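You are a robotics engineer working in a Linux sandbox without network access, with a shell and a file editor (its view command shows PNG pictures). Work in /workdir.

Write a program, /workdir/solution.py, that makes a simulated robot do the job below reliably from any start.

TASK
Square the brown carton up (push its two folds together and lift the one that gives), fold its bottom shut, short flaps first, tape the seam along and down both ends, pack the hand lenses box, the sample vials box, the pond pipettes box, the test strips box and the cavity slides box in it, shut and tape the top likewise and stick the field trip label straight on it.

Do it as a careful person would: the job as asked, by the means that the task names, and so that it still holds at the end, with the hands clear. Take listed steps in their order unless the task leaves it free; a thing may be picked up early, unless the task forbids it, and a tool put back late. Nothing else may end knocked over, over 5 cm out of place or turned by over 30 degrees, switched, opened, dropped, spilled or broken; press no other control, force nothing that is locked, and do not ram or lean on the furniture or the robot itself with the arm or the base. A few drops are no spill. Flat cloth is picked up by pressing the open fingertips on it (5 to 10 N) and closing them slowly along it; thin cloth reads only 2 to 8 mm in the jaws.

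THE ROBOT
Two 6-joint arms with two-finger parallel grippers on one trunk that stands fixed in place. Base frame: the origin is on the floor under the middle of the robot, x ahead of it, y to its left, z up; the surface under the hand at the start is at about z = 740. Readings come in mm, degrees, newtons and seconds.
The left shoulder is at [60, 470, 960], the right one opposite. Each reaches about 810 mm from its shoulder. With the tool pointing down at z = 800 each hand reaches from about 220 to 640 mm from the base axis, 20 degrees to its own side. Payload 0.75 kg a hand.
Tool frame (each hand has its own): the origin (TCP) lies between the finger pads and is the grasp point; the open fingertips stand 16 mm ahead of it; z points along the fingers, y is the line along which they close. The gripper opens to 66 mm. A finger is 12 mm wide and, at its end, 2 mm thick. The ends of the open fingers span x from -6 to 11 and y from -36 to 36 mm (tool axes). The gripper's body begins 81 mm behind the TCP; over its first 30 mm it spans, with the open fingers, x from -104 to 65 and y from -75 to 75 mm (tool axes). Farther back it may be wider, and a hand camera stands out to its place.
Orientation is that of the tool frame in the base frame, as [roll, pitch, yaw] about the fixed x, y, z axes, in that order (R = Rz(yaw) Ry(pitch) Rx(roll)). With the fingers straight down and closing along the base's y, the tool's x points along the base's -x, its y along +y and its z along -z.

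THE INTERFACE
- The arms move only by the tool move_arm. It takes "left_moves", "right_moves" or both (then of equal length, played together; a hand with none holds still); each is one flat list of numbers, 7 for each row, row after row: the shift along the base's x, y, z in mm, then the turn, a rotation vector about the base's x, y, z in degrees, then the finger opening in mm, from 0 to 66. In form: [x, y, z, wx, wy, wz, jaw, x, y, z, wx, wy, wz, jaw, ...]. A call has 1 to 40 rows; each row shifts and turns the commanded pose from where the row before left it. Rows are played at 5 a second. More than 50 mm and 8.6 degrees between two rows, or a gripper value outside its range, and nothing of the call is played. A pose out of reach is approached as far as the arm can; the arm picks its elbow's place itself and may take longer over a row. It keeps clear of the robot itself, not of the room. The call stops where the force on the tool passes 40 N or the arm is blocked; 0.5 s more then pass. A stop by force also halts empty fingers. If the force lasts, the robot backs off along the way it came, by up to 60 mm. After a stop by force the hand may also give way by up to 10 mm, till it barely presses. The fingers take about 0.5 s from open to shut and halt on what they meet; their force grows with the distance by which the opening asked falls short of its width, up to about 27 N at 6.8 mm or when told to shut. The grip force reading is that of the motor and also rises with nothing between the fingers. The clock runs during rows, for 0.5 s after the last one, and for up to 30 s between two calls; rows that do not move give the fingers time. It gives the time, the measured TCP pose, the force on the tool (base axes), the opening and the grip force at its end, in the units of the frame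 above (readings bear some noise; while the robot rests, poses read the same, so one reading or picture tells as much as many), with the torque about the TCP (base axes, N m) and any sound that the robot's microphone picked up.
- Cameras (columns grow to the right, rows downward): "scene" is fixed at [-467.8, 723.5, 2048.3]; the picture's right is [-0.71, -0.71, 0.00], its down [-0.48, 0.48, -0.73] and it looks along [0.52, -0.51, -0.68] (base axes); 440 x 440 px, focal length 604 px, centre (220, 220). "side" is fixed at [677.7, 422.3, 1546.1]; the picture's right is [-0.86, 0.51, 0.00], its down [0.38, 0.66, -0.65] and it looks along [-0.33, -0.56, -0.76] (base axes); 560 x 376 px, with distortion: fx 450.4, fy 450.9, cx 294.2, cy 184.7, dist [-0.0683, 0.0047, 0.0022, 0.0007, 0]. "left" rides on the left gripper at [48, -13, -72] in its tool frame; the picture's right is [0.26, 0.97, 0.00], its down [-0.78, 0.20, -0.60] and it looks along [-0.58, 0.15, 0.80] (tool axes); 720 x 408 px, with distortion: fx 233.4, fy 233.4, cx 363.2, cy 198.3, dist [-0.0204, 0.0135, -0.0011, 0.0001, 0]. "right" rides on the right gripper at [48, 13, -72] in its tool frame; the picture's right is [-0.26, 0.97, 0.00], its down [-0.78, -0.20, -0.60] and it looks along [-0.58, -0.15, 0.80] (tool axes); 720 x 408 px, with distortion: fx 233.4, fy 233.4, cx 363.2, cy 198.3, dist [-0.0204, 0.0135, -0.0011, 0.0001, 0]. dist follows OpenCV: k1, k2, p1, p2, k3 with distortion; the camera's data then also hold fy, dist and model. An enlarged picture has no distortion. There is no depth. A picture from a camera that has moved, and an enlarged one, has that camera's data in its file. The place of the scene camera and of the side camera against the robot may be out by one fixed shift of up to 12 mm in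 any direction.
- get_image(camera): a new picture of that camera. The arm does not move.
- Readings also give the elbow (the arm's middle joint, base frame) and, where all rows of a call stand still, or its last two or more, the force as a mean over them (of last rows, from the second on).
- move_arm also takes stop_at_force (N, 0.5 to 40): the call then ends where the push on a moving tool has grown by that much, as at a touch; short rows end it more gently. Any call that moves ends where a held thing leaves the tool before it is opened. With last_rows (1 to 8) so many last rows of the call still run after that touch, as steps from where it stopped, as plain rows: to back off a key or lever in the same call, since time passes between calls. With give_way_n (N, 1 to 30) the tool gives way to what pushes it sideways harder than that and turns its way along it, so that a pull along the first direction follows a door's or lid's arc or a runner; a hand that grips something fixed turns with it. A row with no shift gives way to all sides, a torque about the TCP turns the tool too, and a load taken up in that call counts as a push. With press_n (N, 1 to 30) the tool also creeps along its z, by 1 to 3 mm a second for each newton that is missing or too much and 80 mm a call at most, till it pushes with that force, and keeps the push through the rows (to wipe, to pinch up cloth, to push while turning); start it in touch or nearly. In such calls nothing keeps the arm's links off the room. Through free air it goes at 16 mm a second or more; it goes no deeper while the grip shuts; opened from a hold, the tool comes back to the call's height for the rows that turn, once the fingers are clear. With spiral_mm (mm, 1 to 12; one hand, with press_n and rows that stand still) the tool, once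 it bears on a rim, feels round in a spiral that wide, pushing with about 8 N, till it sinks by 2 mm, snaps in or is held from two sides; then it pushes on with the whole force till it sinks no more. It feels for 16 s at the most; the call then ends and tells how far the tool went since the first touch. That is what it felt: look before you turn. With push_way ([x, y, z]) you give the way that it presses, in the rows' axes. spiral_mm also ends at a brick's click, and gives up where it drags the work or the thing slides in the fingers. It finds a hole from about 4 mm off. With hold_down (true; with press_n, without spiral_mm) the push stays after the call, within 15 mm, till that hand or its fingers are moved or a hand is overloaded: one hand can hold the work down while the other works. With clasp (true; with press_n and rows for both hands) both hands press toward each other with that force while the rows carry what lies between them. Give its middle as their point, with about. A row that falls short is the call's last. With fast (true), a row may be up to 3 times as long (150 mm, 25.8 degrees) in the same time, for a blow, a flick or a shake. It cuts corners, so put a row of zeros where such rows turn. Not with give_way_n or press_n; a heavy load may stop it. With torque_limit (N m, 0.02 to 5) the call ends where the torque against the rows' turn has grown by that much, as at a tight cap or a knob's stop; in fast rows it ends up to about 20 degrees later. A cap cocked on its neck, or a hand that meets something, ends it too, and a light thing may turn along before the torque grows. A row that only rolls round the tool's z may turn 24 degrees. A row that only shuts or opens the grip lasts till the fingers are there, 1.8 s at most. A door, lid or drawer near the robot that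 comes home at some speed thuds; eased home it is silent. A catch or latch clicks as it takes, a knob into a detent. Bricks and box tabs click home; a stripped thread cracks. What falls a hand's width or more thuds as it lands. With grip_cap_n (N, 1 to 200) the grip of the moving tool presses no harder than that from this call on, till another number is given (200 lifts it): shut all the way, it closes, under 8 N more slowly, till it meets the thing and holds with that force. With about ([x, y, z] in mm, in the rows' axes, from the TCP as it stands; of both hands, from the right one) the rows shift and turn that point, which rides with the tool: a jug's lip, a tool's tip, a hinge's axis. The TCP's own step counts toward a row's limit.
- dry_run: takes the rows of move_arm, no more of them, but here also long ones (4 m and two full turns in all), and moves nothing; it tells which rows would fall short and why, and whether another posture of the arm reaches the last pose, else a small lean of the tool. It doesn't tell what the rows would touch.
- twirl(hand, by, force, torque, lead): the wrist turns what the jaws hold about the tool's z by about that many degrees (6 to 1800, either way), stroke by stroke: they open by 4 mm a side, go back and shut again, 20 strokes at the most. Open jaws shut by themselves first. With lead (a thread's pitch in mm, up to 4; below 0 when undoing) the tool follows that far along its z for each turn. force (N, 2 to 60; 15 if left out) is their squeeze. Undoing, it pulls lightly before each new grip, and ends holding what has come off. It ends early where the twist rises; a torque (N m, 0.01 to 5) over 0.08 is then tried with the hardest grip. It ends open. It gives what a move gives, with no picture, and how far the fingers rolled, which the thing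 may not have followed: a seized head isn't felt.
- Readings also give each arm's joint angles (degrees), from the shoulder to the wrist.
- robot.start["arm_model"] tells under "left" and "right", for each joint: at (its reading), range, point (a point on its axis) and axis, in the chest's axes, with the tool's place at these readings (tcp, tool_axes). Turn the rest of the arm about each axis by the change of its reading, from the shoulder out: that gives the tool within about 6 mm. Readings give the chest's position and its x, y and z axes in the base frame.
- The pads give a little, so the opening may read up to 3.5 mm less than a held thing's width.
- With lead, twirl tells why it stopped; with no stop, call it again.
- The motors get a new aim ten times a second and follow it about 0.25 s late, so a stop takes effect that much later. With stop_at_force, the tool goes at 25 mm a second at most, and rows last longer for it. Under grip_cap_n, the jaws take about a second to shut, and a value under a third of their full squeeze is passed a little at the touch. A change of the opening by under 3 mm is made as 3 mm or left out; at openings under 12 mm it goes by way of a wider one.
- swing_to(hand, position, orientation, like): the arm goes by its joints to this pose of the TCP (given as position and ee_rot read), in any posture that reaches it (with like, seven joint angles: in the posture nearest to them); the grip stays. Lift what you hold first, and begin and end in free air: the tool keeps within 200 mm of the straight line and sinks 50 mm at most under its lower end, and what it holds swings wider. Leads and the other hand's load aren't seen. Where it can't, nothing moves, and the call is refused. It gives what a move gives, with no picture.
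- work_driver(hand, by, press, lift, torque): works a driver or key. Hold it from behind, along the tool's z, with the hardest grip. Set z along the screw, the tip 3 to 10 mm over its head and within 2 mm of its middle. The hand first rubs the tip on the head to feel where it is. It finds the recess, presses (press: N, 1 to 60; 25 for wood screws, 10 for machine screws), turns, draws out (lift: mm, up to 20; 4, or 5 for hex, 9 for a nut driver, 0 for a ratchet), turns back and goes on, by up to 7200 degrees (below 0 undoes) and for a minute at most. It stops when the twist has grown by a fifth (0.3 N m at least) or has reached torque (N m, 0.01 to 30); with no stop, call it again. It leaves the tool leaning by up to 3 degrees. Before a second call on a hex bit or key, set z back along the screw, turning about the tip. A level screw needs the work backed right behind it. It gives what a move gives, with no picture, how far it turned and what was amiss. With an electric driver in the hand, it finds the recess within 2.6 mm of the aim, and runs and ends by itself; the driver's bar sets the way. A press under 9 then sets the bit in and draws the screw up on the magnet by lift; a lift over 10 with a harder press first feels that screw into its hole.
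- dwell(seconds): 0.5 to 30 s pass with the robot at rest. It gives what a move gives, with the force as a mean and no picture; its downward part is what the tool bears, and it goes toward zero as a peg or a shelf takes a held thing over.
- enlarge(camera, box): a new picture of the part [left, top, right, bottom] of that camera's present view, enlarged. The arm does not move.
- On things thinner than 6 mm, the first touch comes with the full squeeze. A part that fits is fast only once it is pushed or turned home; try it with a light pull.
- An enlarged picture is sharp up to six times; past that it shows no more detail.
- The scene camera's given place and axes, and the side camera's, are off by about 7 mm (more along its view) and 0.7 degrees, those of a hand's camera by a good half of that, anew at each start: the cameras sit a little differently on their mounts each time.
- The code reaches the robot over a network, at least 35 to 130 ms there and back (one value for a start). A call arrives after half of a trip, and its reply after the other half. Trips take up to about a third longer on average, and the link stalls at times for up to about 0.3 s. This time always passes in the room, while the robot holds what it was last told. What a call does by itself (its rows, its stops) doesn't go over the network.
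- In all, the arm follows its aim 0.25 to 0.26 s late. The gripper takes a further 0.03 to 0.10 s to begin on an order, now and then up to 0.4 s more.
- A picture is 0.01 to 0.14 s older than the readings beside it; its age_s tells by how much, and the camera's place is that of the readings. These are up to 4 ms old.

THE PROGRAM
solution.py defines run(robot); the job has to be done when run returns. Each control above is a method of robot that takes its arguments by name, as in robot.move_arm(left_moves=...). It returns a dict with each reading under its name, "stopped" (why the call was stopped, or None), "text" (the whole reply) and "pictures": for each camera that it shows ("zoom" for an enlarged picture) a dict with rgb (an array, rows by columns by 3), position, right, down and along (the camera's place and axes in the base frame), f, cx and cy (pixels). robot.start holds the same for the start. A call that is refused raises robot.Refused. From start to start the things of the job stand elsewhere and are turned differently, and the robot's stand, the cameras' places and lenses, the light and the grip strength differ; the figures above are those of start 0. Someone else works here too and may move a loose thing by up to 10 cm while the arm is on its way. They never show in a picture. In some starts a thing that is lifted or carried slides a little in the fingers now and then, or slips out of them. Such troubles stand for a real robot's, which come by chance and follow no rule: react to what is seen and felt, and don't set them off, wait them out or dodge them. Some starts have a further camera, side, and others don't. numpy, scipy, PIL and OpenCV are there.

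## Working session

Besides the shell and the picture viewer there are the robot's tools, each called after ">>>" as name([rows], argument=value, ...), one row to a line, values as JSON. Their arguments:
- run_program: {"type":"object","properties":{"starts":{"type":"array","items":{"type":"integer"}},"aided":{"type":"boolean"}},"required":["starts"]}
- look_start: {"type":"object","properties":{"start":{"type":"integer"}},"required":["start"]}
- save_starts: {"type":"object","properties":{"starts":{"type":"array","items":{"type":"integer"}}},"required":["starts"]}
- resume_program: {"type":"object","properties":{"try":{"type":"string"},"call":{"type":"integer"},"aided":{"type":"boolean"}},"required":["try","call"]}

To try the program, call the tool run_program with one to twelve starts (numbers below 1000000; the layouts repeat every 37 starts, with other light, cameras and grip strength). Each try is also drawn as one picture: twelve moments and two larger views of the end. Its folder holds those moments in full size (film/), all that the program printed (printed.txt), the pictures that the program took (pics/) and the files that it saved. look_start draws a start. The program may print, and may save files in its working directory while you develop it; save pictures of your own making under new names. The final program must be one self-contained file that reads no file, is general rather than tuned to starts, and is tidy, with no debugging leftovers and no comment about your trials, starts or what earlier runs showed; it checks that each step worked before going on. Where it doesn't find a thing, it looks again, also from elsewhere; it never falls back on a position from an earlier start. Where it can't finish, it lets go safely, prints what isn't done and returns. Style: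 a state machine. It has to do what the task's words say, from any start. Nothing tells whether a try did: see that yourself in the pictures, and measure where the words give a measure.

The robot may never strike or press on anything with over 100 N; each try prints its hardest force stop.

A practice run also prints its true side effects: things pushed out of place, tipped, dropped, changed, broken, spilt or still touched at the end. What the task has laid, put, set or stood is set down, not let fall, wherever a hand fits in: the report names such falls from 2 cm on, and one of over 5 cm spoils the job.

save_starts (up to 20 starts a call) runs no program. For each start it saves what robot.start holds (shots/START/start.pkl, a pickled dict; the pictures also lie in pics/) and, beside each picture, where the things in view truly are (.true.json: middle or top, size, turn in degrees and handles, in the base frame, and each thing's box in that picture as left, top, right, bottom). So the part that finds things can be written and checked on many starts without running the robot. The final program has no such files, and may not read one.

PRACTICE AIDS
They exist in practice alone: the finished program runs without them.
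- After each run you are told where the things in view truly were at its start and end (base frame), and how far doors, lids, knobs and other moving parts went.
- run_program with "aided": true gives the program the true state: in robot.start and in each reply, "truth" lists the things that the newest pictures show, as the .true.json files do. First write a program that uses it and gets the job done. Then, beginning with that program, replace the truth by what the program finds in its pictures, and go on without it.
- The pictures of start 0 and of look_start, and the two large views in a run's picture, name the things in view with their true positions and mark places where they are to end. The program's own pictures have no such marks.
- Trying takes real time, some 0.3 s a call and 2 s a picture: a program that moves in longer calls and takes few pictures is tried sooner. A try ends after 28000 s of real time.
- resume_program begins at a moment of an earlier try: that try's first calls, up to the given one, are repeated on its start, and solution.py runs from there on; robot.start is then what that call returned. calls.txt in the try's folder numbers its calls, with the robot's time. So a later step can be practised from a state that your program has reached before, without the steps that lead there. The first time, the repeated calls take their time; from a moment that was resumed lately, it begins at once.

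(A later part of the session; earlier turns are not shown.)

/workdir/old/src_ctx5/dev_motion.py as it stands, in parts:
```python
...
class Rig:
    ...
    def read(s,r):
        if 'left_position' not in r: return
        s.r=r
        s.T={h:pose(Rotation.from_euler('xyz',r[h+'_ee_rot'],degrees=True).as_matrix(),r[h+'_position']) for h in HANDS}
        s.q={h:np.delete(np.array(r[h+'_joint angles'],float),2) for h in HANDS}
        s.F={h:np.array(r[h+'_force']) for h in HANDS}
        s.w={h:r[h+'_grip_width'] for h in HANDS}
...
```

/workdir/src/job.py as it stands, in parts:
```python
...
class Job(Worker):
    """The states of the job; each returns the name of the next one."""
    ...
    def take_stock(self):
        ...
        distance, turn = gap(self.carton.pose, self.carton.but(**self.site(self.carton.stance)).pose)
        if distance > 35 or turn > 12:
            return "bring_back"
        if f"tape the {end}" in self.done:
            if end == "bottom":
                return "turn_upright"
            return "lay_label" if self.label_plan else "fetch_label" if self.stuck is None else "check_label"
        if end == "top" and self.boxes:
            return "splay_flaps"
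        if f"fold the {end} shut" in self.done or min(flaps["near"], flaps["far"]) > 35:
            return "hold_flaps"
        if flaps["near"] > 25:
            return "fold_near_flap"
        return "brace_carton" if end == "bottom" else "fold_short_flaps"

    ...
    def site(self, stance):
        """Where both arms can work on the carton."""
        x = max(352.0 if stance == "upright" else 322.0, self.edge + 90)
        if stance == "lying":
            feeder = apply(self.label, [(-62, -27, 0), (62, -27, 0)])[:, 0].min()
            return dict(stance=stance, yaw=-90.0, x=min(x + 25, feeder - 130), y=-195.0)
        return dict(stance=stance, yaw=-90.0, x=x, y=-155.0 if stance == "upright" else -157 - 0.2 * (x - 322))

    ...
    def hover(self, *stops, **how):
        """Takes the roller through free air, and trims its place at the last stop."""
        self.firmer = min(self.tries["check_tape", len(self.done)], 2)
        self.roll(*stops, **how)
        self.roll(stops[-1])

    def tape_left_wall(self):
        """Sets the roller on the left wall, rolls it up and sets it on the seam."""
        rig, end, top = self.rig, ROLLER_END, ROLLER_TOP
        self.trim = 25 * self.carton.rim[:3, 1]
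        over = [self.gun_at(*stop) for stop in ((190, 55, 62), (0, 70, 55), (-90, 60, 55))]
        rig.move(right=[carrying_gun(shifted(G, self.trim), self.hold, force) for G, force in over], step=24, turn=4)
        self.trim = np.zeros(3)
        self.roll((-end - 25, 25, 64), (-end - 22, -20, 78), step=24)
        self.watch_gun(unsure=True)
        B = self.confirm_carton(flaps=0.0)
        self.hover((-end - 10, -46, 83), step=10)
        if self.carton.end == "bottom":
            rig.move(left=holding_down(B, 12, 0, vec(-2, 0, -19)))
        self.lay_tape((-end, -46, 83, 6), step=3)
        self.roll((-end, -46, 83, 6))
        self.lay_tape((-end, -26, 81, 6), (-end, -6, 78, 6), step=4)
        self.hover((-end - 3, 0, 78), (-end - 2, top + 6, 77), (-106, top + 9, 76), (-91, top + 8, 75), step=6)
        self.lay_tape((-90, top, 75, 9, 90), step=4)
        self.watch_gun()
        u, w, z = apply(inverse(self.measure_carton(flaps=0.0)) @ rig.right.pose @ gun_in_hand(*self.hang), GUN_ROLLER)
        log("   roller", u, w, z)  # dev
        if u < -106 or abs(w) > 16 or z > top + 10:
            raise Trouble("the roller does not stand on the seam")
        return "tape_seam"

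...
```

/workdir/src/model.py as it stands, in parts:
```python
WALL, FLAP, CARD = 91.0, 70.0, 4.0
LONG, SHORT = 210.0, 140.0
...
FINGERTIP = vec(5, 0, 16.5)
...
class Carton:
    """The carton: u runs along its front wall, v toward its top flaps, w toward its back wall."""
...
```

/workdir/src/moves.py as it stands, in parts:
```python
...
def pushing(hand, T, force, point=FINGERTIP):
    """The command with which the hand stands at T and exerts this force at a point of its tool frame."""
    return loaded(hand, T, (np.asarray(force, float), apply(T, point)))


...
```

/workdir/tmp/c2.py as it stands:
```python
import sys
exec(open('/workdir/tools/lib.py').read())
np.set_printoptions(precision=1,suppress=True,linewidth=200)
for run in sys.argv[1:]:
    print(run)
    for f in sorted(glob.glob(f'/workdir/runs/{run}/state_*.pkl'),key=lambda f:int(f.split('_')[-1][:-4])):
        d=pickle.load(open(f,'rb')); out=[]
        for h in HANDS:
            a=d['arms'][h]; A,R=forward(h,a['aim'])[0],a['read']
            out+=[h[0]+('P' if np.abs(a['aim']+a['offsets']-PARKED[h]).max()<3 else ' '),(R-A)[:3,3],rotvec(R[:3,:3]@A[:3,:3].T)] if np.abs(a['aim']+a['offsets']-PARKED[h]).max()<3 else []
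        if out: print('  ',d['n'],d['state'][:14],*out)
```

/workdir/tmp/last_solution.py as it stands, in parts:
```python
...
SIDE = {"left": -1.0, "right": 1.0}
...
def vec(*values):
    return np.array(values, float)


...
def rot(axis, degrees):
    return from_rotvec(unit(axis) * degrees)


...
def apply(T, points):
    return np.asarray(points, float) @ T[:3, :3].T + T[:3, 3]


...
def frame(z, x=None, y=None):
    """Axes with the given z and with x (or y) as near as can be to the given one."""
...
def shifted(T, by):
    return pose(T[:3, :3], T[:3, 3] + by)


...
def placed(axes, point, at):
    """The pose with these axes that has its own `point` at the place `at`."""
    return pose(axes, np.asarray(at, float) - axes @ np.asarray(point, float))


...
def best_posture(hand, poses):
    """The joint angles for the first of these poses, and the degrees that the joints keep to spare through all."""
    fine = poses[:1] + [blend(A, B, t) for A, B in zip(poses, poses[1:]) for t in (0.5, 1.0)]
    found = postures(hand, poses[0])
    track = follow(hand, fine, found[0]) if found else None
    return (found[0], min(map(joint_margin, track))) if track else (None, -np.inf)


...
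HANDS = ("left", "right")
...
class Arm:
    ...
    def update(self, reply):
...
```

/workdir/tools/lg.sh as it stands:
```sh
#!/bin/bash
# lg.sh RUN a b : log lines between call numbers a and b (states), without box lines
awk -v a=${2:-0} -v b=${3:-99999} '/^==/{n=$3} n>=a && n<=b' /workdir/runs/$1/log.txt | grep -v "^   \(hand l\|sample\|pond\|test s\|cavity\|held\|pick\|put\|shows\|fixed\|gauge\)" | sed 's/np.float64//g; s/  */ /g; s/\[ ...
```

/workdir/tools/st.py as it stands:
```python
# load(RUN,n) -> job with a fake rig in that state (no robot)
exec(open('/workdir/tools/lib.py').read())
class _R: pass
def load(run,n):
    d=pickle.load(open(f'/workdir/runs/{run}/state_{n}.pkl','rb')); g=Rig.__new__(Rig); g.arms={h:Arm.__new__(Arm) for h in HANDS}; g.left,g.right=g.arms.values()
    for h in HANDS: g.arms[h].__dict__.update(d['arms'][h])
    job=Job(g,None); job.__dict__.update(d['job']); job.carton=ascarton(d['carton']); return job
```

```bash
cd /workdir && python3 tmp/c2.py 108_start24 108_start42 108_start16 | cut -c1-120; W=190 tools/lg.sh 108_start13 700 845 | grep -v "^ C.*NONE" | cut -c1-190 | head -70
```

```text
108_start24
   38 clear_site lP [ 0.7 -0.2  1.6] [ 0.2 -0.4  0. ] rP [-1.4 -0.3  0.6] [-0.1 -0.1 -0. ]
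   94 drag_carton lP [-0.4  0.1 -0.5] [-0.1 -0.1 -0.1] rP [-2.8 -2.5  0.4] [-0.4 -0.6 -0.1]
   107 open_carton lP [-1.9  0.6 -1.5] [-0.1  0.1 -0. ]
   335 hold_flaps lP [-0.7  0.2 15.2] [ 0.4 -1.4 -0.7] rP [1.5 1.5 8. ] [ 0.5 -0.   0.6]
   340 check_flaps rP [2.  1.1 9.2] [ 0.4 -0.1  0.6]
   343 fetch_gun rP [2.  1.1 9.2] [ 0.4 -0.1  0.6]
   504 take_stock rP [-1.7  1.2 10.8] [ 0.5 -0.6  0.5]
   532 pack_boxes lP [ 0.8 -0.1  9.2] [-0.3  0.7 -0.3] rP [ 0.7  0.6 -3.9] [-0.2  0.6 -0. ]
   556 pack_boxes lP [-0.5  0.4  9. ] [-0.3  0.8 -0.3]
   601 pack_boxes lP [-0.7 -2.5 11. ] [-0.5  1.  -0.1]
   648 pack_boxes lP [-2.5 -3.2  9. ] [-0.6  1.2  0.1]
   694 pack_boxes lP [-1.9 -1.6  9.7] [-0.2  1.2  0.2]
   700 take_stock rP [-1.6  0.3 -0.2] [ 0.1 -0.1  0. ]
   715 pack_boxes lP [-2.7 -3.6 -5.9] [-0.1 -0.6 -0.1] rP [-0.5 -0.4 -3. ] [-0.2  0.6 -0. ]
   761 pack_boxes lP [-5.4 -0.9 -5.6] [ 0.4 -0.7 -0.3]
   762 fold_short_fla lP [-5.4 -0.9 -5.5] [ 0.4 -0.7 -0.2] rP [-3.5 -0.2  3.3] [ 0.2 -0.2  0.2]
   814 bring_back lP [-1.6 -2.7 14.9] [ 1.3  0.1 -0.4] rP [2.  0.2 6.4] [ 0.4 -0.1  0.5]
   816 take_stock rP [2.1 0.1 7.4] [ 0.3 -0.2  0.5]
   829 bring_back lP [-1.1  0.6 10.8] [ 0.2 -0.4 -0.6] rP [ 1.8 -1.  -2.6] [ 0.   0.7 -0.4]
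   831 take_stock rP [ 1.9 -1.4 -0.9] [ 0.   0.6 -0.5]
   844 bring_back lP [-0.8  1.1  9.6] [ 0.   0.1 -0.4] rP [ 0.4 -1.2 -2.5] [0.  0.7 0.2]
   846 take_stock rP [ 0.4 -2.  -1.3] [ 0.1  0.7 -0.1]
   859 bring_back lP [-1.1 -0.2 12.2] [ 0.2 -0.3 -0.7] rP [ 2.2  1.7 -2.4] [0.1 0.8 0. ]
   861 take_stock rP [ 2.7  1.8 -1.3] [ 0.   0.7 -0.1]
   874 bring_back lP [-0.4  1.7 10.6] [ 0.3 -0.6 -0.4] rP [ 1.3  0.2 -1.6] [ 0.2  0.7 -0. ]
108_start42
   38 clear_site lP [0.4 0.3 1.8] [ 0.  -0.2  0.1] rP [0.6 0.8 2.3] [-0.1 -0.  -0.1]
   115 drag_carton lP [-1.   0.7  0.4] [ 0.1 -0.1 -0.3] rP [-1.8 -0.4  2.2] [-0.4  0.  -0.1]
   127 open_carton lP [-0.8  0.5  2.2] [-0.  -0.4 -0.1]
   388 take_stock rP [1.  0.1 0.1] [ 0.  -0.2  0.1]
   413 pack_boxes lP [-5.2 -0.6 -2.9] [-0.1  0.6 -0.1] rP [-2.2 -1.  -3.4] [-0.1  0.8 -0.2]
   445 take_stock lP [-6.2  2.3 -4.2] [ 0.3  0.6 -0.2]
   470 pack_boxes lP [-2.4 -1.5  2.1] [-0.2 -0.3  0.2] rP [ 0.4  3.2 -0.7] [ 0.3  0.2 -0.1]
   495 pack_boxes lP [-4.2 -0.7  1. ] [-0.3 -0.1  0.1]
   540 pack_boxes lP [-2.7  1.3 -0.3] [-0.2  0.1  0. ]
   585 pack_boxes lP [-2.2  1.6  0.5] [ 0.1 -0.1  0.2]
   629 pack_boxes lP [-3.1  2.  -0.3] [-0.2  0.2  0. ]
   675 pack_boxes lP [-3.8  0.3  1. ] [-0.2  0.2  0. ]
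   676 fold_short_fla lP [-3.8  0.3  1. ] [-0.2  0.2  0. ] rP [ 0.1 -1.5  5.9] [ 0.1 -0.6  0.1]
   845 lay_label lP [-1.9  0.9 -1.2] [ 0.1 -0.3  0. ]
   882 check_label lP [-2.3  0.8  0.5] [ 0.1 -0.1 -0.1]
108_start16
   38 clear_site lP [0.  1.  0.5] [ 0.1 -0.2  0.4] rP [0.1 0.4 0.5] [ 0.3 -0.1 -0. ]
   47 take_stock rP [-1.1 -0.4 -0.5] [ 0.1 -0.1 -0.1]
   77 clear_site lP [ 2.4 -1.1 13.8] [-0.3 -1.7  0.1] rP [-2.  -1.6  0.9] [-0.5 -0.6 -0.2]
   131 take_stock rP [-2.5 -2.2  6.5] [-0.5 -1.3 -0.2]
   160 clear_site lP [-1.5 -0.7 14.5] [ 0.9 -0.7  0.3] rP [-1.1  1.1 -0.7] [ 0.3 -0.1 -0.1]
   161 take_stock lP [-1.5 -0.7 14.5] [ 0.9 -0.7  0.3] rP [-1.1  1.1 -0.7] [ 0.3 -0.1 -0.1]
   189 clear_site lP [-3.9  0.5  1.8] [-0.3 -0.1 -0.1] rP [-2.2 -0.6  6. ] [-0.3 -0.9  0.2]
   190 take_stock lP [-3.9  0.5  1.8] [-0.3 -0.1 -0.1] rP [-2.2 -0.6  6. ] [-0.3 -0.9  0.2]
   218 clear_site lP [-2.2  3.4  0.4] [ 0.3 -0.3  0.4] rP [0.  0.2 6. ] [ 0.3 -1.  -0.4]
   219 take_stock lP [-2.2  3.4  0.4] [ 0.3 -0.3  0.4] rP [0.  0.2 6. ] [ 0.3 -1.  -0.4]
   247 clear_site lP [-4.1 -0.2  0.9] [-0.4 -0.1  0. ] rP [-2.6 -1.8  3.5] [-0.5 -0.7 -0. ]
   248 give_up lP [-4.1 -0.2  0.9] [-0.4 -0.1  0. ] rP [-2.6 -1.8  3.5] [-0.5 -0.7 -0. ]
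== pack_boxes 701 t0
== fold_short_flaps 702 t977
 C #708 LRscsi 405 0.87 d0.7 up [326.5 -169.4 -84.5 88.3] [-30 -47 -27 -37] | err [1.7 -1.3 0.6 0.6] [-29 -48 -26 -36] 
 C #716 LRscsi 324 0.80 d1.1 up [329.8 -172.6 -84.9 87.6] [-31 -44 101 100] | err [3.7 -1.7 0.3 -0.1] [-31 -48 91 101] 
 tip [4.3 36.3 -24.1]
 C #721 LRscsi 308 0.78 d1.1 up [330.8 -171.2 -84.9 88.1] [-31 -44 101 101] | err [3.5 -1.7 0.1 0.4] [-31 -48 93 112] 
 C #727 LRscsi 355 0.80 d0.9 up [330. -170.1 -84.6 89.8] [-31 -45 102 101] | err [2.3 -1.4 0.3 2.1] [-31 -48 92 111] 
== fold_near_flap 727 t0
 PEEK 732 Bt=82 Bw=92 Fb=90 Ft=-48 Lt=92 Lw=88 Rb=90 Rt=111 hand[-42.5 1.4 -70. ]t0 samp[26.8 1.1 -69. ]t0 pond[-7.6 -1.8 -39. ]t2 test[-53.9 -13.6 -40. ]t0 cavi[46.3 -15.8 -41. ]t1
 C #738 LRscsi 428 0.92 d0.7 up [331.3 -166.9 -85.2 87.7] [83 -45 54 85] | err [1.7 -0.5 -0.1 -0.1] [83 -48 89 89] 
== fold_far_flap 738 t0
 pinch right 2.6
== check_flaps 749 t1051
 C #753 LRscsi 294 0.90 d1.0 up [329.9 -168.5 -84.9 85.8] [66 62 85 79] | err [0.5 -1.5 0.3 -2. ] [63 62 89 89] 
 proud 31.79
!! TROUBLE check_flaps 753 the flaps do not lie flat
 PEEK 754 Bb=90 Bt=63 Bw=92 Fb=90 Ft=62 Lt=89 Rt=89 Rw=88 hand[-39.9 1.1 -70. ]t0 samp[30.3 1.1 -69. ]t0 pond[-5.1 -1.9 -38. ]t4 test[-51.3 -14. -40. ]t0 cavi[49.9 -16.6 -40. ]t0
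== take_stock 754 t0
 C #760 scsi 223 0.79 d1.5 up [329.5 -166. -85.6 87.3] [49 38 82 78] | err [-0.1 0.7 -0.2 -0.5] [49 37 82 88] 
 C #766 LRscsi 488 0.85 d0.7 up [331.5 -166.3 -85.1 87.3] [48 39 87 81] | err [1.9 0.6 0.4 -0.5] [49 37 88 88] 
== hold_flaps 768 t1080
 tight way left 0.3
 C #772 Lscsi 255 0.86 d1.2 up [330.4 -166.6 -85.1 87.4] [48 39 87 81] | err [0.8 0.4 0.4 -0.4] [49 37 88 88] 
== check_flaps 773 t1092
 C #776 Lscsi 234 0.84 d1.5 up [331.3 -169. -86.7 87.7] [86 36 70 93] | err [-2.2 -1. -0.2 -0.1] [84 37 89 90] 
 proud 6.53
!! TROUBLE check_flaps 776 the flaps do not lie flat
 PEEK 777 Bb=90 Bt=84 Bw=92 Fb=90 Ft=37 Lt=89 Lw=88 Rt=90 hand[-40.2 2.4 -70. ]t0 samp[30.9 3.6 -69. ]t0 pond[-4.3 0.5 -38. ]t4 test[-51. -12.1 -40. ]t0 cavi[50. -13.4 -40. ]t0
== take_stock 777 t0
 C #782 scsi 239 0.84 d1.4 up [331.6 -168.1 -86.5 88.5] [50 36 71 94] | err [-1.5 -0.8 -0.1 0.7] [49 37 71 88] 
 C #788 LRscsi 522 0.82 d0.7 up [335.9 -166.9 -86.1 87.6] [48 39 82 95] | err [2.8 0.6 0.4 -0.2] [49 37 88 88] 
== hold_flaps 790 t1116
 tight way left 0.56
 C #794 Lscsi 251 0.88 d1.3 up [334. -166.8 -86.1 87.7] [48 39 82 95] | err [0.9 0.7 0.3 -0.1] [49 37 88 88] 
== check_flaps 795 t1128
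 C #798 Lscsi 263 0.89 d1.4 up [332.6 -165.1 -88.7 87.8] [90 37 97 93] | err [-2. -0.6 -0.1 -0. ] [89 38 90 90] 
 proud 1.01
!! TROUBLE check_flaps 798 the flaps do not lie flat
 PEEK 799 Bb=90 Bt=89 Bw=92 Fb=90 Ft=38 Lt=90 Lw=88 Rt=90 hand[-39.5 2.7 -70. ]t0 samp[31.6 3.4 -69. ]t0 pond[-3.5 1. -38. ]t4 test[-50.7 -12.1 -40. ]t0 cavi[51.3 -13. -40. ]t0
== take_stock 799 t0
 C #804 scsi 233 0.85 d1.5 up [335.7 -163.6 -88.2 87.4] [50 40 100 92] | err [1.2 0.8 0.5 -0.4] [51 37 100 88] 
 C #810 LRscsi 505 0.83 d0.7 up [337.5 -163.9 -88. 87.5] [49 39 109 94] | err [3.1 0.7 0.6 -0.3] [51 37 88 88] 
== hold_flaps 812 t1152
 tight way left 0.71
 C #816 Lscsi 261 0.87 d1.2 up [335. -163.8 -88.1 87.7] [49 39 109 94] | err [0.7 0.9 0.5 -0.1] [51 37 88 88] 
== check_flaps 817 t1163
 C #820 Lscsi 239 0.86 d1.4 up [336.2 -161.5 -90.3 88.1] [89 37 97 94] | err [-1.7 -0.3 -0.3 0.3] [89 38 90 90] 
 proud 1.29
!! TROUBLE check_flaps 820 the flaps do not lie flat
 PEEK 821 Bb=90 Bt=89 Bw=92 Fb=90 Ft=38 Lt=90 Lw=88 Rt=90 hand[-39.9 3. -70. ]t0 samp[32.1 3.7 -69. ]t0 pond[-2.9 0.3 -38. ]t4 test[-50.8 -12.1 -40. ]t0 cavi[51.3 -14.2 -40. ]t0
== take_stock 821 t0
 C #826 scsi 232 0.84 d1.5 up [336.7 -161.2 -90.2 87.9] [53 37 100 99] | err [-1.3 -0.3 -0.2 0.1] [51 37 100 88] 
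 C #832 LRscsi 526 0.85 d0.8 up [340.6 -160.7 -89.5 87.3] [50 39 76 96] | err [2.6 0.3 0.5 -0.5] [51 37 88 88] 
== hold_flaps 834 t1187
 tight way left 0.37
 C #838 Lscsi 276 0.89 d1.2 up [338.6 -160.4 -89.9 87.6] [50 39 76 96] | err [0.7 0.7 0.1 -0.2] [51 37 88 88] 
== check_flaps 839 t1198
 C #842 Lscsi 213 0.87 d1.4 up [338.5 -162.3 -90.6 87.6] [87 86 86 84] | err [-0.2 -0.6 -0.2 -0.2] [84 84 90 90] 
 proud 6.5
== fetch_gun 842 t0
 red tape gun #847 LRscsi 371 0.94 d0.9 [432.4 -617. 769. 0.8]
 hang #859 LRscsi 236 0.47 d0.6 [20.8 -0.8 0.6 5.6 4.2]
 hang #864 LRscsi 229 0.45 d0.5 [20.9 -0.9 0.6 5.5 4.5]
```

```bash
cd /workdir && cat tmp/r3.py; echo ------; cat tmp/r4.py; echo -----; cat tmp/r5.py; echo ----; cat tools/fake.py | head -80
```

```text
import sys; a=sys.argv[1:]; sys.argv=['x','1','2']; __name__='x'
exec(open('/workdir/tools/fake.py').read())
site0=Job.site; M={}
def mark(job,state):
    k=getattr(job,'prev','')+('T' if job.carton and job.carton.stance=='upright' else ''); m=M.setdefault(k,[99,99])
    for i,h in enumerate(HANDS): m[i]=min(m[i],ROB.m[h][0])
    ROB.reset(); job.prev=state
    if not state.startswith('tape_') and state!='put_gun_back': ROB.w=2.3
for edge in (200,270):
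  for dy in map(float,a):
    def site(s,stance):
        d=site0(s,stance); d['y']+=dy*(stance!='lying'); return d
    Job.site=site; M.clear(); START=8; EDGES_[8]=edge
    TR=truth(START); ROB=Fake(); JOB=Job(Rig(ROB),FakeEyes())
    try: JOB.run()
    except Stop: pass
    print(edge,dy,' '.join(f'{k[:12]}{k[-1]}:{m[0]:.0f}/{m[1]:.0f}' for k,m in M.items() if min(m)<16))
------
exec(open('/workdir/tools/st.py').read())
end, top = ROLLER_END, ROLLER_TOP
PATH=[(0,70,55),(-90,60,55),(-end-25,25,64),(-end-22,-20,78),(-end,-46,83),(-end,-6,78),(-91,top+8,75),(-90,top,75)]
FINE=np.vstack([skin(*p,spacing=10) for p in GUN_PARTS])
for stance,x,y,cy in (('bottom up',322,-162,-90),('bottom up',301,-174,-84),('bottom up',364,-182,-84),('upright',352,-158,-90),('upright',352,-152,-90),('upright',352,-158,-94),('upright',366,-175,-84),('upright',335,-150,-96),('upright',380,-180,-80)):
    B=Carton(stance,x,y,cy).rim; T=holding_down(B,12); q,sp=best_posture('left',[holding_down(B,24,60),holding_down(B,24,25),holding_down(B,12,0,-19*Z)]); s='%4.0f'%max(sp,-99)
    yaw=np.degrees(np.arctan2(*(B[:3,:3].T@T[:3,2])[1::-1]))
    q=postures('left',T)[0]; bl=arm_blocks('left',q,0); cs=[]
    for k,st in enumerate(PATH):
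        G=gun_on_seam(shifted(B,B[:3,1]*25*(k<2)),*st); qr=postures('right',G@inverse(gun_in_hand(23,0,0,3,4)))[0]
        cs.append(min(clearance(apply(G,FINE),bl),clearance(arm_skin('right',qr,hand_skin(22)),bl)))
    print(stance,x,y,cy,'yaw %.0f'%yaw,s,np.round(cs),'wrist',forward('left',q)[2].round())
-----
import sys; exec(open('/workdir/tools/lib.py').read()); sys.path.insert(0,'/workdir/tools'); from lay import truth
P=lambda t:pose(rot(Z,t['yaw']),t['centre'])
def tool(size,twist, tip, lean, turn):
    axes = rot(Z, twist) @ rot(Y, lean) @ rot(X, tip) @ frame(-Z, x=X) @ rot(Z, turn)
    return placed(axes, FINGERTIP, (0, 0, size[2] / 2 - 14))
ways = sorted(itertools.product((0, -12, 12, -24, 24), (0, -7, 7, -14, 14), (0, -15, 15, -30, 30, -42, 42), (0, 180)), key=lambda w: abs(w[0]) / 6 + abs(w[1]) / 4 + abs(w[2]) / 15)
for s in range(37):
    TR=truth(s)
    for name,size in BOXES.items():
        t=TR.get(name+' box')
        if not t: print(s,name,'unseen'); continue
        T=P(t); r=np.linalg.norm(T[:2,3]-SHOULDER['left'][:2]); out=[]
        if r<600: continue
        for h in HANDS:
            w=next((w for w in ways if size[1] / np.cos(np.radians(w[0])) + abs(w[0]) / 5 <= 59 and best_posture(h,[shifted(T@tool(size,*w),60*Z),T@tool(size,*w)])[1]>3),None); out.append(w and w[:3])
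        if out[0] is None or out[0][0] or out[0][1]: print(s,name[:6],T[:2,3],'r%.0f'%r,'a%.0f'%wrap(yaw_of(T)-bearing('left',T[:3,3]),180),'rR%.0f'%np.linalg.norm(T[:2,3]-SHOULDER['right'][:2]),*out)
----
# offline dry run of the job with perfect tracking: fake.py START...
import sys; exec(open('/workdir/tools/lib.py').read()); sys.path.insert(0,'/workdir/tools'); from lay import truth
V=len(sys.argv)==2; log=print if V else lambda *a,**k:0; GIVE=GIVE*0; FRICTION=FRICTION*0
class Fake:
    class Refused(Exception): pass
    def __init__(s):
        s.q={h:PARKED[h].copy() for h in HANDS}; s.T={h:forward(h,s.q[h])[0] for h in HANDS}; s.jaw={h:66 for h in HANDS}; s.t=0; s.w=2.3; s.start=s.reply(); s.reset()
    def reset(s): s.m={h:(99,999) for h in HANDS}
    def reply(s):
        r={'stopped':None,'time_s':s.t,'pictures':{}}
        for h in HANDS:
            q=s.q[h]+sag(h,s.q[h]); T=forward(h,q)[0]
            r.update({h+'_ee_rot':Rotation.from_matrix(T[:3,:3]).as_euler('xyz',degrees=True),h+'_position':T[:3,3],h+'_joint angles':np.insert(q,2,0),h+'_force':np.zeros(3),h+'_grip_width':max(s.jaw[h],s.w),h+'_gripper_force':0})
        return r
    def move_arm(s,**k):
        for h in HANDS:
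            for r in np.reshape(k.get(h+'_moves',[]),(-1,7)):
                assert np.linalg.norm(r[:3])<=50 and np.linalg.norm(r[3:6])<=8.6,r
                s.T[h]=pose(from_rotvec(r[3:6])@s.T[h][:3,:3],s.T[h][:3,3]+r[:3]); s.q[h]=nearest_posture(h,s.T[h],s.q[h]); s.jaw[h]=r[6]
                s.m[h]=np.minimum(s.m[h],(joint_margin(s.q[h]),clearance(apply(s.T[h],HAND_SKIN),JOB.things('carton','gun',*[c[0] for c in JOB.carried.values()]))))
        s.t+=.2*max(len(k.get(h+'_moves',[]))/7 for h in HANDS)+.6
        return s.reply()
P=lambda t:pose(rot(Z,t['yaw']),t['centre'])
class FakeEyes:
    def carton(s,g,anywhere=False,**k):
        if not anywhere: return g
        c=TR.get('brown carton',dict(yaw=-90,centre=(400,-140,743))); return Carton('lying',*apply(P(c),(70,0,0))[:2],c['yaw'],2)
    def box(s,name,g,hid):
        if sys._getframe(4).f_code.co_name=='turn_box':
            a=wrap(bearing('left',g[:3,3])-yaw_of(g),180); print(START,'turned',name,g[:2,3],round(a)); g=shifted(g@pose(rot(Z,a*.65)),15*heading(bearing('left',g[:3,3])))
        ROB.w=BOXES[name][1]-1; return g if g is not None else P(TR.get(name+' box',dict(yaw=0,centre=(450,400,755))))
    def level_thing(s,kind,g):
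        ROB.w=22 if kind=='gun' else 0
        return g if g is not None else P(TR.get({'gun':'red tape gun','label':'field trip label'}[kind],dict(yaw=10,centre=(420,-560,769))))
    def mat(s,c): return pose(None,(EDGES_.get(START,214)+178,-200,741))
    def gun_in_hand(s,*a,**k): return vec(23,0,0,0,0)
    def label_in_hand(s,h,p): return p
    def label_at(s,L): return L if L[2,3]>825 else None
    def box_shows(s,*a): return True
    def __getattr__(s,n): return lambda *a,**k:None
def peek(*a): pass
trace_gun=peek_label=peek_box=peek
def failed(job,state,t): print(START,'TROUBLE',state,t); raise Stop
def mark(job,state):
    if V or min(m[0] for m in ROB.m.values())<0 or min(m[1] for m in ROB.m.values())<0: print(START,getattr(job,'prev',''),{h:np.round(m) for h,m in ROB.m.items()},'t%.0f'%ROB.t)
    ROB.reset(); job.prev=state
    if not state.startswith('tape_') and state!='put_gun_back': ROB.w=2.3
EDGES_=json.load(open('/workdir/tools/edges.json')) if os.path.exists('/workdir/tools/edges.json') else {}; EDGES_={int(k):v for k,v in EDGES_.items()}
if __name__=='__main__':
    for START in map(int,sys.argv[1:]):
        TR=truth(START); ROB=Fake(); JOB=Job(Rig(ROB),FakeEyes())
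        try: JOB.run()
        except Stop: pass
```

```bash
cd /workdir && cat > tmp/c3.py <<'E'
import sys
exec(open('/workdir/tools/st.py').read())
np.set_printoptions(precision=0,suppress=True,linewidth=200)
for run in sys.argv[1:]:
    print(run,end=': '); last=None
    for f in sorted(glob.glob(f'/workdir/runs/{run}/state_*.pkl'),key=lambda f:int(f.split('_')[-1][:-4])):
        d=pickle.load(open(f,'rb')); c=d['carton']
        if c and c['stance']!='lying' and d['state'] in('brace_carton','fold_short_flaps','fold_near_flap','fetch_gun','tape_seam','check_tape','splay_flaps','bring_back'):
            j=Job.__new__(Job); j.__dict__.update(d['job']); s=j.site(c['stance'])
            if c['stance']!=last: print('\n   ',c['stance'][:2],'x%.0f'%s['x'],end=' '); last=c['stance']
            print(d['state'].replace('fold_','')[:5],'%.0f,%.0f,%.0f'%(c['x']-s['x'],c['y']-s['y'],c['yaw']+90),end=' ')
    print()
E
python3 tmp/c3.py 108_start13 108_start24 108_start27 108_start42 098_start24 098_start30; cat tools/st.py; python3 tmp/r4.py
```

```text
108_start13: 
    bo x322 brace 3,1,-0 short 2,-3,1 near_ 7,1,2 fetch 5,5,1 tape_ 6,1,1 check 9,1,1 
    up x352 bring -26,-25,6 splay -12,-24,3 short -26,-14,5 near_ -22,-15,5 fetch -14,-7,-1 tape_ -13,-6,1 check -13,-5,-0 
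108_start24: 
    bo x322 brace 4,4,1 short 1,-3,1 near_ 6,4,3 fetch 8,5,2 tape_ 5,5,3 fetch 4,-1,4 tape_ 2,-0,5 check 4,-2,4 
    up x352 splay -2,5,-2 short -9,9,0 near_ -8,10,-1 bring 35,-2,-23 bring 36,-2,-23 bring 35,-2,-23 bring 36,-2,-23 bring 36,-2,-23 
108_start27: 
    bo x322 brace -13,3,-1 short -2,-0,1 near_ 5,22,2 fetch 3,25,3 tape_ 1,26,3 check 4,25,3 fetch 0,26,5 tape_ 3,26,5 check 3,25,5 
    up x352 splay 6,1,-1 short -6,13,-0 near_ -5,13,-0 fetch 0,15,-0 tape_ -0,13,-1 fetch 3,-1,-1 tape_ 1,-2,-2 check 2,-1,-1 
108_start42: 
    bo x322 brace -1,2,1 short -1,-2,1 near_ -1,8,2 fetch -8,10,-0 tape_ -12,11,-1 check -7,6,-2 
    up x352 splay -12,-1,-1 short -15,16,1 near_ -14,15,1 fetch -4,13,-0 tape_ -6,14,-0 check -3,13,-2 
098_start24: 
    bo x322 brace 4,-1,0 short -51,6,1 near_ -50,11,2 fetch -41,17,0 tape_ -41,17,0 check -39,18,-0 bring -39,18,0 fetch -1,-3,-2 tape_ -1,-3,-2 check -3,-9,-1 
    up x352 splay -7,-1,2 short -15,3,4 near_ -14,2,2 fetch -12,6,1 tape_ -12,6,1 check -13,3,1 
098_start30: 
    bo x322 brace 2,-1,-0 short -3,-9,1 near_ 1,-4,2 fetch 1,-5,-1 tape_ 1,-5,-1 check 6,-3,-1 
    up x352 splay -9,-7,-1 short -19,4,0 near_ -18,3,-1 fetch -14,3,-2 tape_ -14,3,-2 check -10,1,-2 
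# load(RUN,n) -> job with a fake rig in that state (no robot)
exec(open('/workdir/tools/lib.py').read())
class _R: pass
def load(run,n):
    d=pickle.load(open(f'/workdir/runs/{run}/state_{n}.pkl','rb')); g=Rig.__new__(Rig); g.arms={h:Arm.__new__(Arm) for h in HANDS}; g.left,g.right=g.arms.values()
    for h in HANDS: g.arms[h].__dict__.update(d['arms'][h])
    job=Job(g,None); job.__dict__.update(d['job']); job.carton=ascarton(d['carton']); return job
bottom up 322 -162 -90 yaw 70   10 [20. 17. 29. 37. 21. 16. -2. -4.] wrist [145. -96. 991.]
bottom up 301 -174 -84 yaw 66    6 [20. 12. 24. 31. 15. 11. -7. -8.] wrist [ 121. -114.  991.]
bottom up 364 -182 -84 yaw 60    5 [ 20.   4.  16.  22.   7.   3. -13. -12.] wrist [ 191. -102.  991.]
upright 352 -158 -90 yaw 66    6 [20. 12. 24. 31. 15. 11. -7. -8.] wrist [179. -79. 921.]
upright 352 -152 -90 yaw 68    6 [20. 14. 27. 34. 18. 14. -4. -6.] wrist [177. -80. 921.]
upright 352 -158 -94 yaw 70    6 [20. 17. 29. 37. 21. 16. -2. -4.] wrist [180. -80. 921.]
upright 366 -175 -84 yaw 54    5 [ 21.   0.  12.  12.   4.  -5. -12. -12.] wrist [202. -76. 921.]
upright 335 -150 -96 yaw 70   10 [20. 17. 29. 37. 21. 16. -2. -4.] wrist [165. -66. 921.]
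upright 380 -180 -80 yaw 50    3 [ 21.  -4.  11.   8.   1.  -7.  -9. -11.] wrist [216. -80. 921.]
```

```bash
cd /workdir && time python3 tmp/r3.py 0 10 20 32 2>&1 | cut -c1-420
```

```text
The job is done.
200 0.0 surveyy:14/20 clear_sitee:4/99 fold_far_flap:16/33 tape_left_wal:16/26 tape_seamm:12/37 tape_right_wl:13/25 turn_uprightT:19/5 splay_flapsTT:19/13 pack_boxesTT:22/8 fold_near_flT:12/33 fold_far_flaT:10/27 tape_seamTT:10/36 fetch_labelTT:32/16 press_labelTT:16/6
The job is done.
200 10.0 surveyy:14/20 clear_sitee:4/99 tape_seamm:13/37 tape_right_wl:14/26 turn_uprightT:18/5 splay_flapsTT:19/13 pack_boxesTT:22/8 fold_near_flT:9/32 fold_far_flaT:10/27 tape_seamTT:10/35 fetch_labelTT:32/16 press_labelTT:15/6
The job is done.
200 20.0 surveyy:14/20 clear_sitee:4/99 brace_cartonn:99/16 tape_seamm:14/36 tape_right_wl:14/27 turn_uprightT:17/5 splay_flapsTT:18/13 pack_boxesTT:22/3 fold_near_flT:6/31 fold_far_flaT:10/27 tape_seamTT:10/34 fetch_labelTT:32/16 press_labelTT:13/6
pack_boxes: no hand gets at the sample vials box
8 TROUBLE pack_boxes no hand gets at the sample vials box
200 32.0 surveyy:14/20 clear_sitee:4/99 brace_cartonn:99/8 tape_left_wal:23/9 tape_seamm:14/35 tape_right_wl:15/28 turn_uprightT:17/5 splay_flapsTT:17/12 pack_boxesTT:30/3
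The job is done.
270 0.0 surveyy:14/20 clear_sitee:4/99 fold_far_flap:11/32 tape_left_wal:11/22 tape_seamm:8/40 tape_right_wl:9/27 turn_uprightT:20/6 splay_flapsTT:20/14 pack_boxesTT:26/5 fold_near_flT:13/32 fold_far_flaT:9/26 tape_seamTT:9/37 fetch_labelTT:33/16 press_labelTT:17/6
pack_boxes: no hand gets at the hand lenses box
8 TROUBLE pack_boxes no hand gets at the hand lenses box
270 10.0 surveyy:14/20 clear_sitee:4/99 brace_cartonn:99/11 fold_far_flap:14/31 tape_left_wal:14/17 tape_seamm:9/42 tape_right_wl:10/28 turn_uprightT:19/6 splay_flapsTT:19/13
pack_boxes: no hand gets at the hand lenses box
8 TROUBLE pack_boxes no hand gets at the hand lenses box
270 20.0 surveyy:14/20 clear_sitee:4/99 brace_cartonn:99/4 tape_left_wal:17/12 tape_seamm:10/40 tape_right_wl:11/29 turn_uprightT:19/6 splay_flapsTT:19/13
brace_carton: the right arm cannot reach [ 365.  -26. 1036.]
8 TROUBLE brace_carton the right arm cannot reach [ 365.  -26. 1036.]
270 32.0 surveyy:14/20 clear_sitee:4/99
real	0m47.008s
user	0m46.932s
sys	0m0.036s
```

```bash
cd /workdir && cat tools/edges.json; cat > tmp/c4.py <<'E'
exec(open('/workdir/tools/lib.py').read())
np.set_printoptions(precision=0,suppress=True,linewidth=200)
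def cl(hand,C,grip,dip,sw,force=12,off=0):
    v,w,roll=grip; inward=-SIDE[hand]*X
    axes=rot(Z,sw*-SIDE[hand])@C[:3,:3]@rot(Z,SIDE[hand]*dip)@frame(inward,x=Y*roll)
    T=placed(axes,FINGERTIP,apply(C,vec(0,v,w)-inward*(LONG/2+CARD+off)))
    return pushing(hand,T,C[:3,:3]@inward*force)
for name,c,grip,dip in (('bu',Carton('bottom up',322,-157,-90),(14,0,-1),-12),('up',Carton('upright',352,-155,-90),(14,0,-1),12),('up',Carton('upright',360,-165,-90),(14,0,-1),12),('up',Carton('upright',326,-180,-84),(14,0,-1),12),('up',Carton('upright',387,-157,-113),(14,0,-1),12),('up',Carton('upright',387,-157,-70),(14,0,-1),12),('bu',Carton('bottom up',350,-157,-113),(0,0,-1),-12),('bu',Carton('bottom up',350,-157,-70),(0,0,-1),-12)):
    for sw in (0,6):
        print(name,c.x,c.y,c.yaw,sw,*[f'{h[0]} {best_posture(h,[T])[0]} {best_posture(h,[T])[1]:.0f}' for h in HANDS for T in (cl(h,c.pose,grip,dip,sw),cl(h,shifted(c.pose,25*Z),grip,dip,sw,0,50))])
E
python3 tmp/c4.py; W=200 tools/lg.sh 108_start13 318 400 | grep -v "^ C.*NONE" | head -30
```

```text
bu 322 -157 -90 0 l [ 52.  42. 106. 130.  56.  24.] 28 l [ 44.  35. 116. 125.  59.  24.] 35 r [  0.  33. 138.  86.  79.  10.] 37 r [-13.  27. 138.  75.  82.  15.] 40
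bu 322 -157 -90 6 l [ 54.  41. 109. 140.  54.  19.] 29 l [ 47.  34. 120. 136.  57.  19.] 36 r [  0.  32. 142.  93.  78.   6.] 36 r [-13.  26. 142.  80.  80.  12.] 36
up 352 -155 -90 0 l [  49.   49.   99.  126.   57. -155.] 20 l [  41.   42.  109.  123.   61. -156.] 19 r [   2.   41.  129.   87.   79. -170.] 5 r [ -11.   36.  130.   77.   81. -166.] 9
up 352 -155 -90 6 l [  51.   48.  102.  137.   56. -160.] 15 l [  44.   41.  113.  132.   59. -161.] 14 r [   2.   40.  134.   94.   78. -174.] 1 r [ -11.   35.  135.   83.   79. -169.] 6
up 360 -165 -90 0 l [  49.   51.   95.  125.   56. -153.] 19 l [  42.   43.  106.  122.   60. -154.] 21 r [  -0.   41.  128.   85.   79. -169.] 6 r [ -12.   36.  128.   75.   82. -165.] 10
up 360 -165 -90 6 l [  51.   49.   99.  136.   54. -158.] 17 l [  44.   42.  110.  132.   58. -159.] 16 r [  -0.   40.  132.   92.   78. -172.] 3 r [ -13.   35.  133.   81.   80. -168.] 7
up 326 -180 -84 0 l [  57.   48.  103.  144.   54. -163.] 12 l [  51.   40.  115.  141.   58. -165.] 10 r [  -3.   41.  128.   77.   81. -169.] 6 r [ -14.   37.  126.   67.   84. -164.] 11
up 326 -180 -84 6 l [  60.   47.  105.  155.   53. -169.] 6 l [  54.   39.  118.  152.   57. -169.] 6 r [  -3.   40.  132.   82.   79. -172.] 3 r [ -16.   36.  131.   72.   82. -167.] 8
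up 387 -157 -113 0 l [  41.   70.   50.   86.   73. -118.] -0 l [  31.   65.   57.   84.   77. -120.] 5 r [  7.  40. 146. 119.  82. 174.] 1 r [ -8.  34. 152. 106.  80. 174.] 1
up 387 -157 -113 6 l [  42.   66.   60.   92.   67. -124.] 4 l [  32.   60.   67.   89.   71. -125.] 10 r [ 10.  41. 150. 129.  85. 171.] 4 r [ -6.  35. 156. 115.  82. 170.] 5
up 387 -157 -70 0 l [  57.   47.  106.  163.   53. -172.] 3 l [  54.   39.  120.  162.   57. -173.] 2 r [   5.   51.   96.   68.   90. -148.] 19 r [  -4.   49.   92.   64.   95. -145.] 21
up 387 -157 -70 6 l [  60.   46.  107.  174.   53. -178.] -3 l [  58.   38.  121.  173.   57. -177.] -2 r [   4.   49.  101.   73.   86. -151.] 21 r [  -5.   47.   98.   67.   91. -147.] 23
bu 350 -157 -113 0 l [43. 58. 67. 89. 71. 57.] 12 l [33. 52. 72. 86. 75. 57.] 18 r [  7.  28. 157. 120.  81.  -5.] 21 r [-11.  19. 162. 102.  78.  -1.] 16
bu 350 -157 -113 6 l [44. 54. 75. 95. 65. 52.] 16 l [34. 49. 80. 91. 69. 53.] 21 r [ 12.  29. 160. 130.  84.  -7.] 18 r [ -9.  20. 166. 111.  80.  -6.] 12
bu 350 -157 -70 0 l [ 62.  37. 114. 169.  50.   6.] 6 l [ 60.  28. 127. 167.  53.   5.] 8 r [  5.  40. 108.  68.  90.  31.] 30 r [ -5.  38. 103.  63.  95.  34.] 31
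bu 350 -157 -70 6 l [  65.   37.  114. -180.   50.   -0.] -5 l [ 64.  28. 127. 179.  53.   0.] -4 r [  4.  38. 113.  73.  86.  29.] 32 r [ -6.  36. 109.  67.  91.  33.] 34
== take_stock 330 t0
 C #338 scsi 214 0.85 d1.4 up [326.2 -179.6 -84. 87.8] [-1 2 1 2] | err [3.1 -0.5 0.3 0.1] [1 -1 1 2] 
 C #344 LRscsi 431 0.85 d0.7 up [326.4 -179.5 -83.9 87.6] [-1 2 0 2] | err [3.3 -0.2 0.3 -0.1] [1 -1 0 2] 
== bring_back 359 t0
 C #365 LRscsi 303 0.89 d0.8 up [324.9 -180.3 -84. 88.3] [0 2 -2 1] | err [1.8 -1. 0.2 0.6] [1 -1 0 2] 
369 t538 l p[353.3 -28.5 821.9] e[21.4 17.3 4.1] F[-4. 17. 5.] w56.0 r p[351.2 -278.6 820.1] e[7.8 -12.3 7.7] F[-6. -11. 5.] w56.0 right hand out of reach, approached as far as the arm can=row 3 (row 
!! TROUBLE bring_back 369 a move fell short: row 3 (row 3: joint 6 at its end (1 is at the shoulder); short by 5.0 mm and 0.0 degrees)
 PEEK 370 Bb=90 Bw=92 Lb=90 Lt=-0 Lw=88 Rb=90 Rt=2 Rw=88
== take_stock 370 t0
 C #378 scsi 234 0.86 d1.4 up [339. -179.6 -86.4 88.4] [1 2 0 3] | err [2.2 -1.6 0.4 0.7] [1 -1 0 1] 
 C #384 LRscsi 458 0.86 d0.8 up [339.8 -178.9 -86.6 87.9] [6 2 0 3] | err [3.1 -0.7 0.1 0.2] [1 -1 0 1] 
== splay_flaps 399 t0
 C #405 LRscsi 331 0.85 d0.7 up [339.1 -177.9 -86.5 87.9] [-1 1 1 2] | err [2.4 0.1 0.2 0.2] [1 -1 0 1] 
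 C #412 LRscsi 441 0.88 d0.6 up [337.5 -171.8 -86.6 88.4] [0 1 -27 -37] | err [1.3 0.3 0.2 0.7] [1 -1 -26 -36] 
 tight way right 0.01
 C #418 LRscsi 382 0.84 d0.7 up [337.9 -172.2 -86.5 87.2] [0 1 -27 -39] | err [1.7 0. 0.4 -0.5] [1 -1 -26 -36] 
 C #425 LRscsi 409 0.77 d0.7 up [325.7 -168.3 -84.6 88. ] [-30 -48 -27 -42] | err [0.9 -0.2 0.5 0.3] [-29 -48 -26 -36] cat: tools/edges.json: No such file or directory
```

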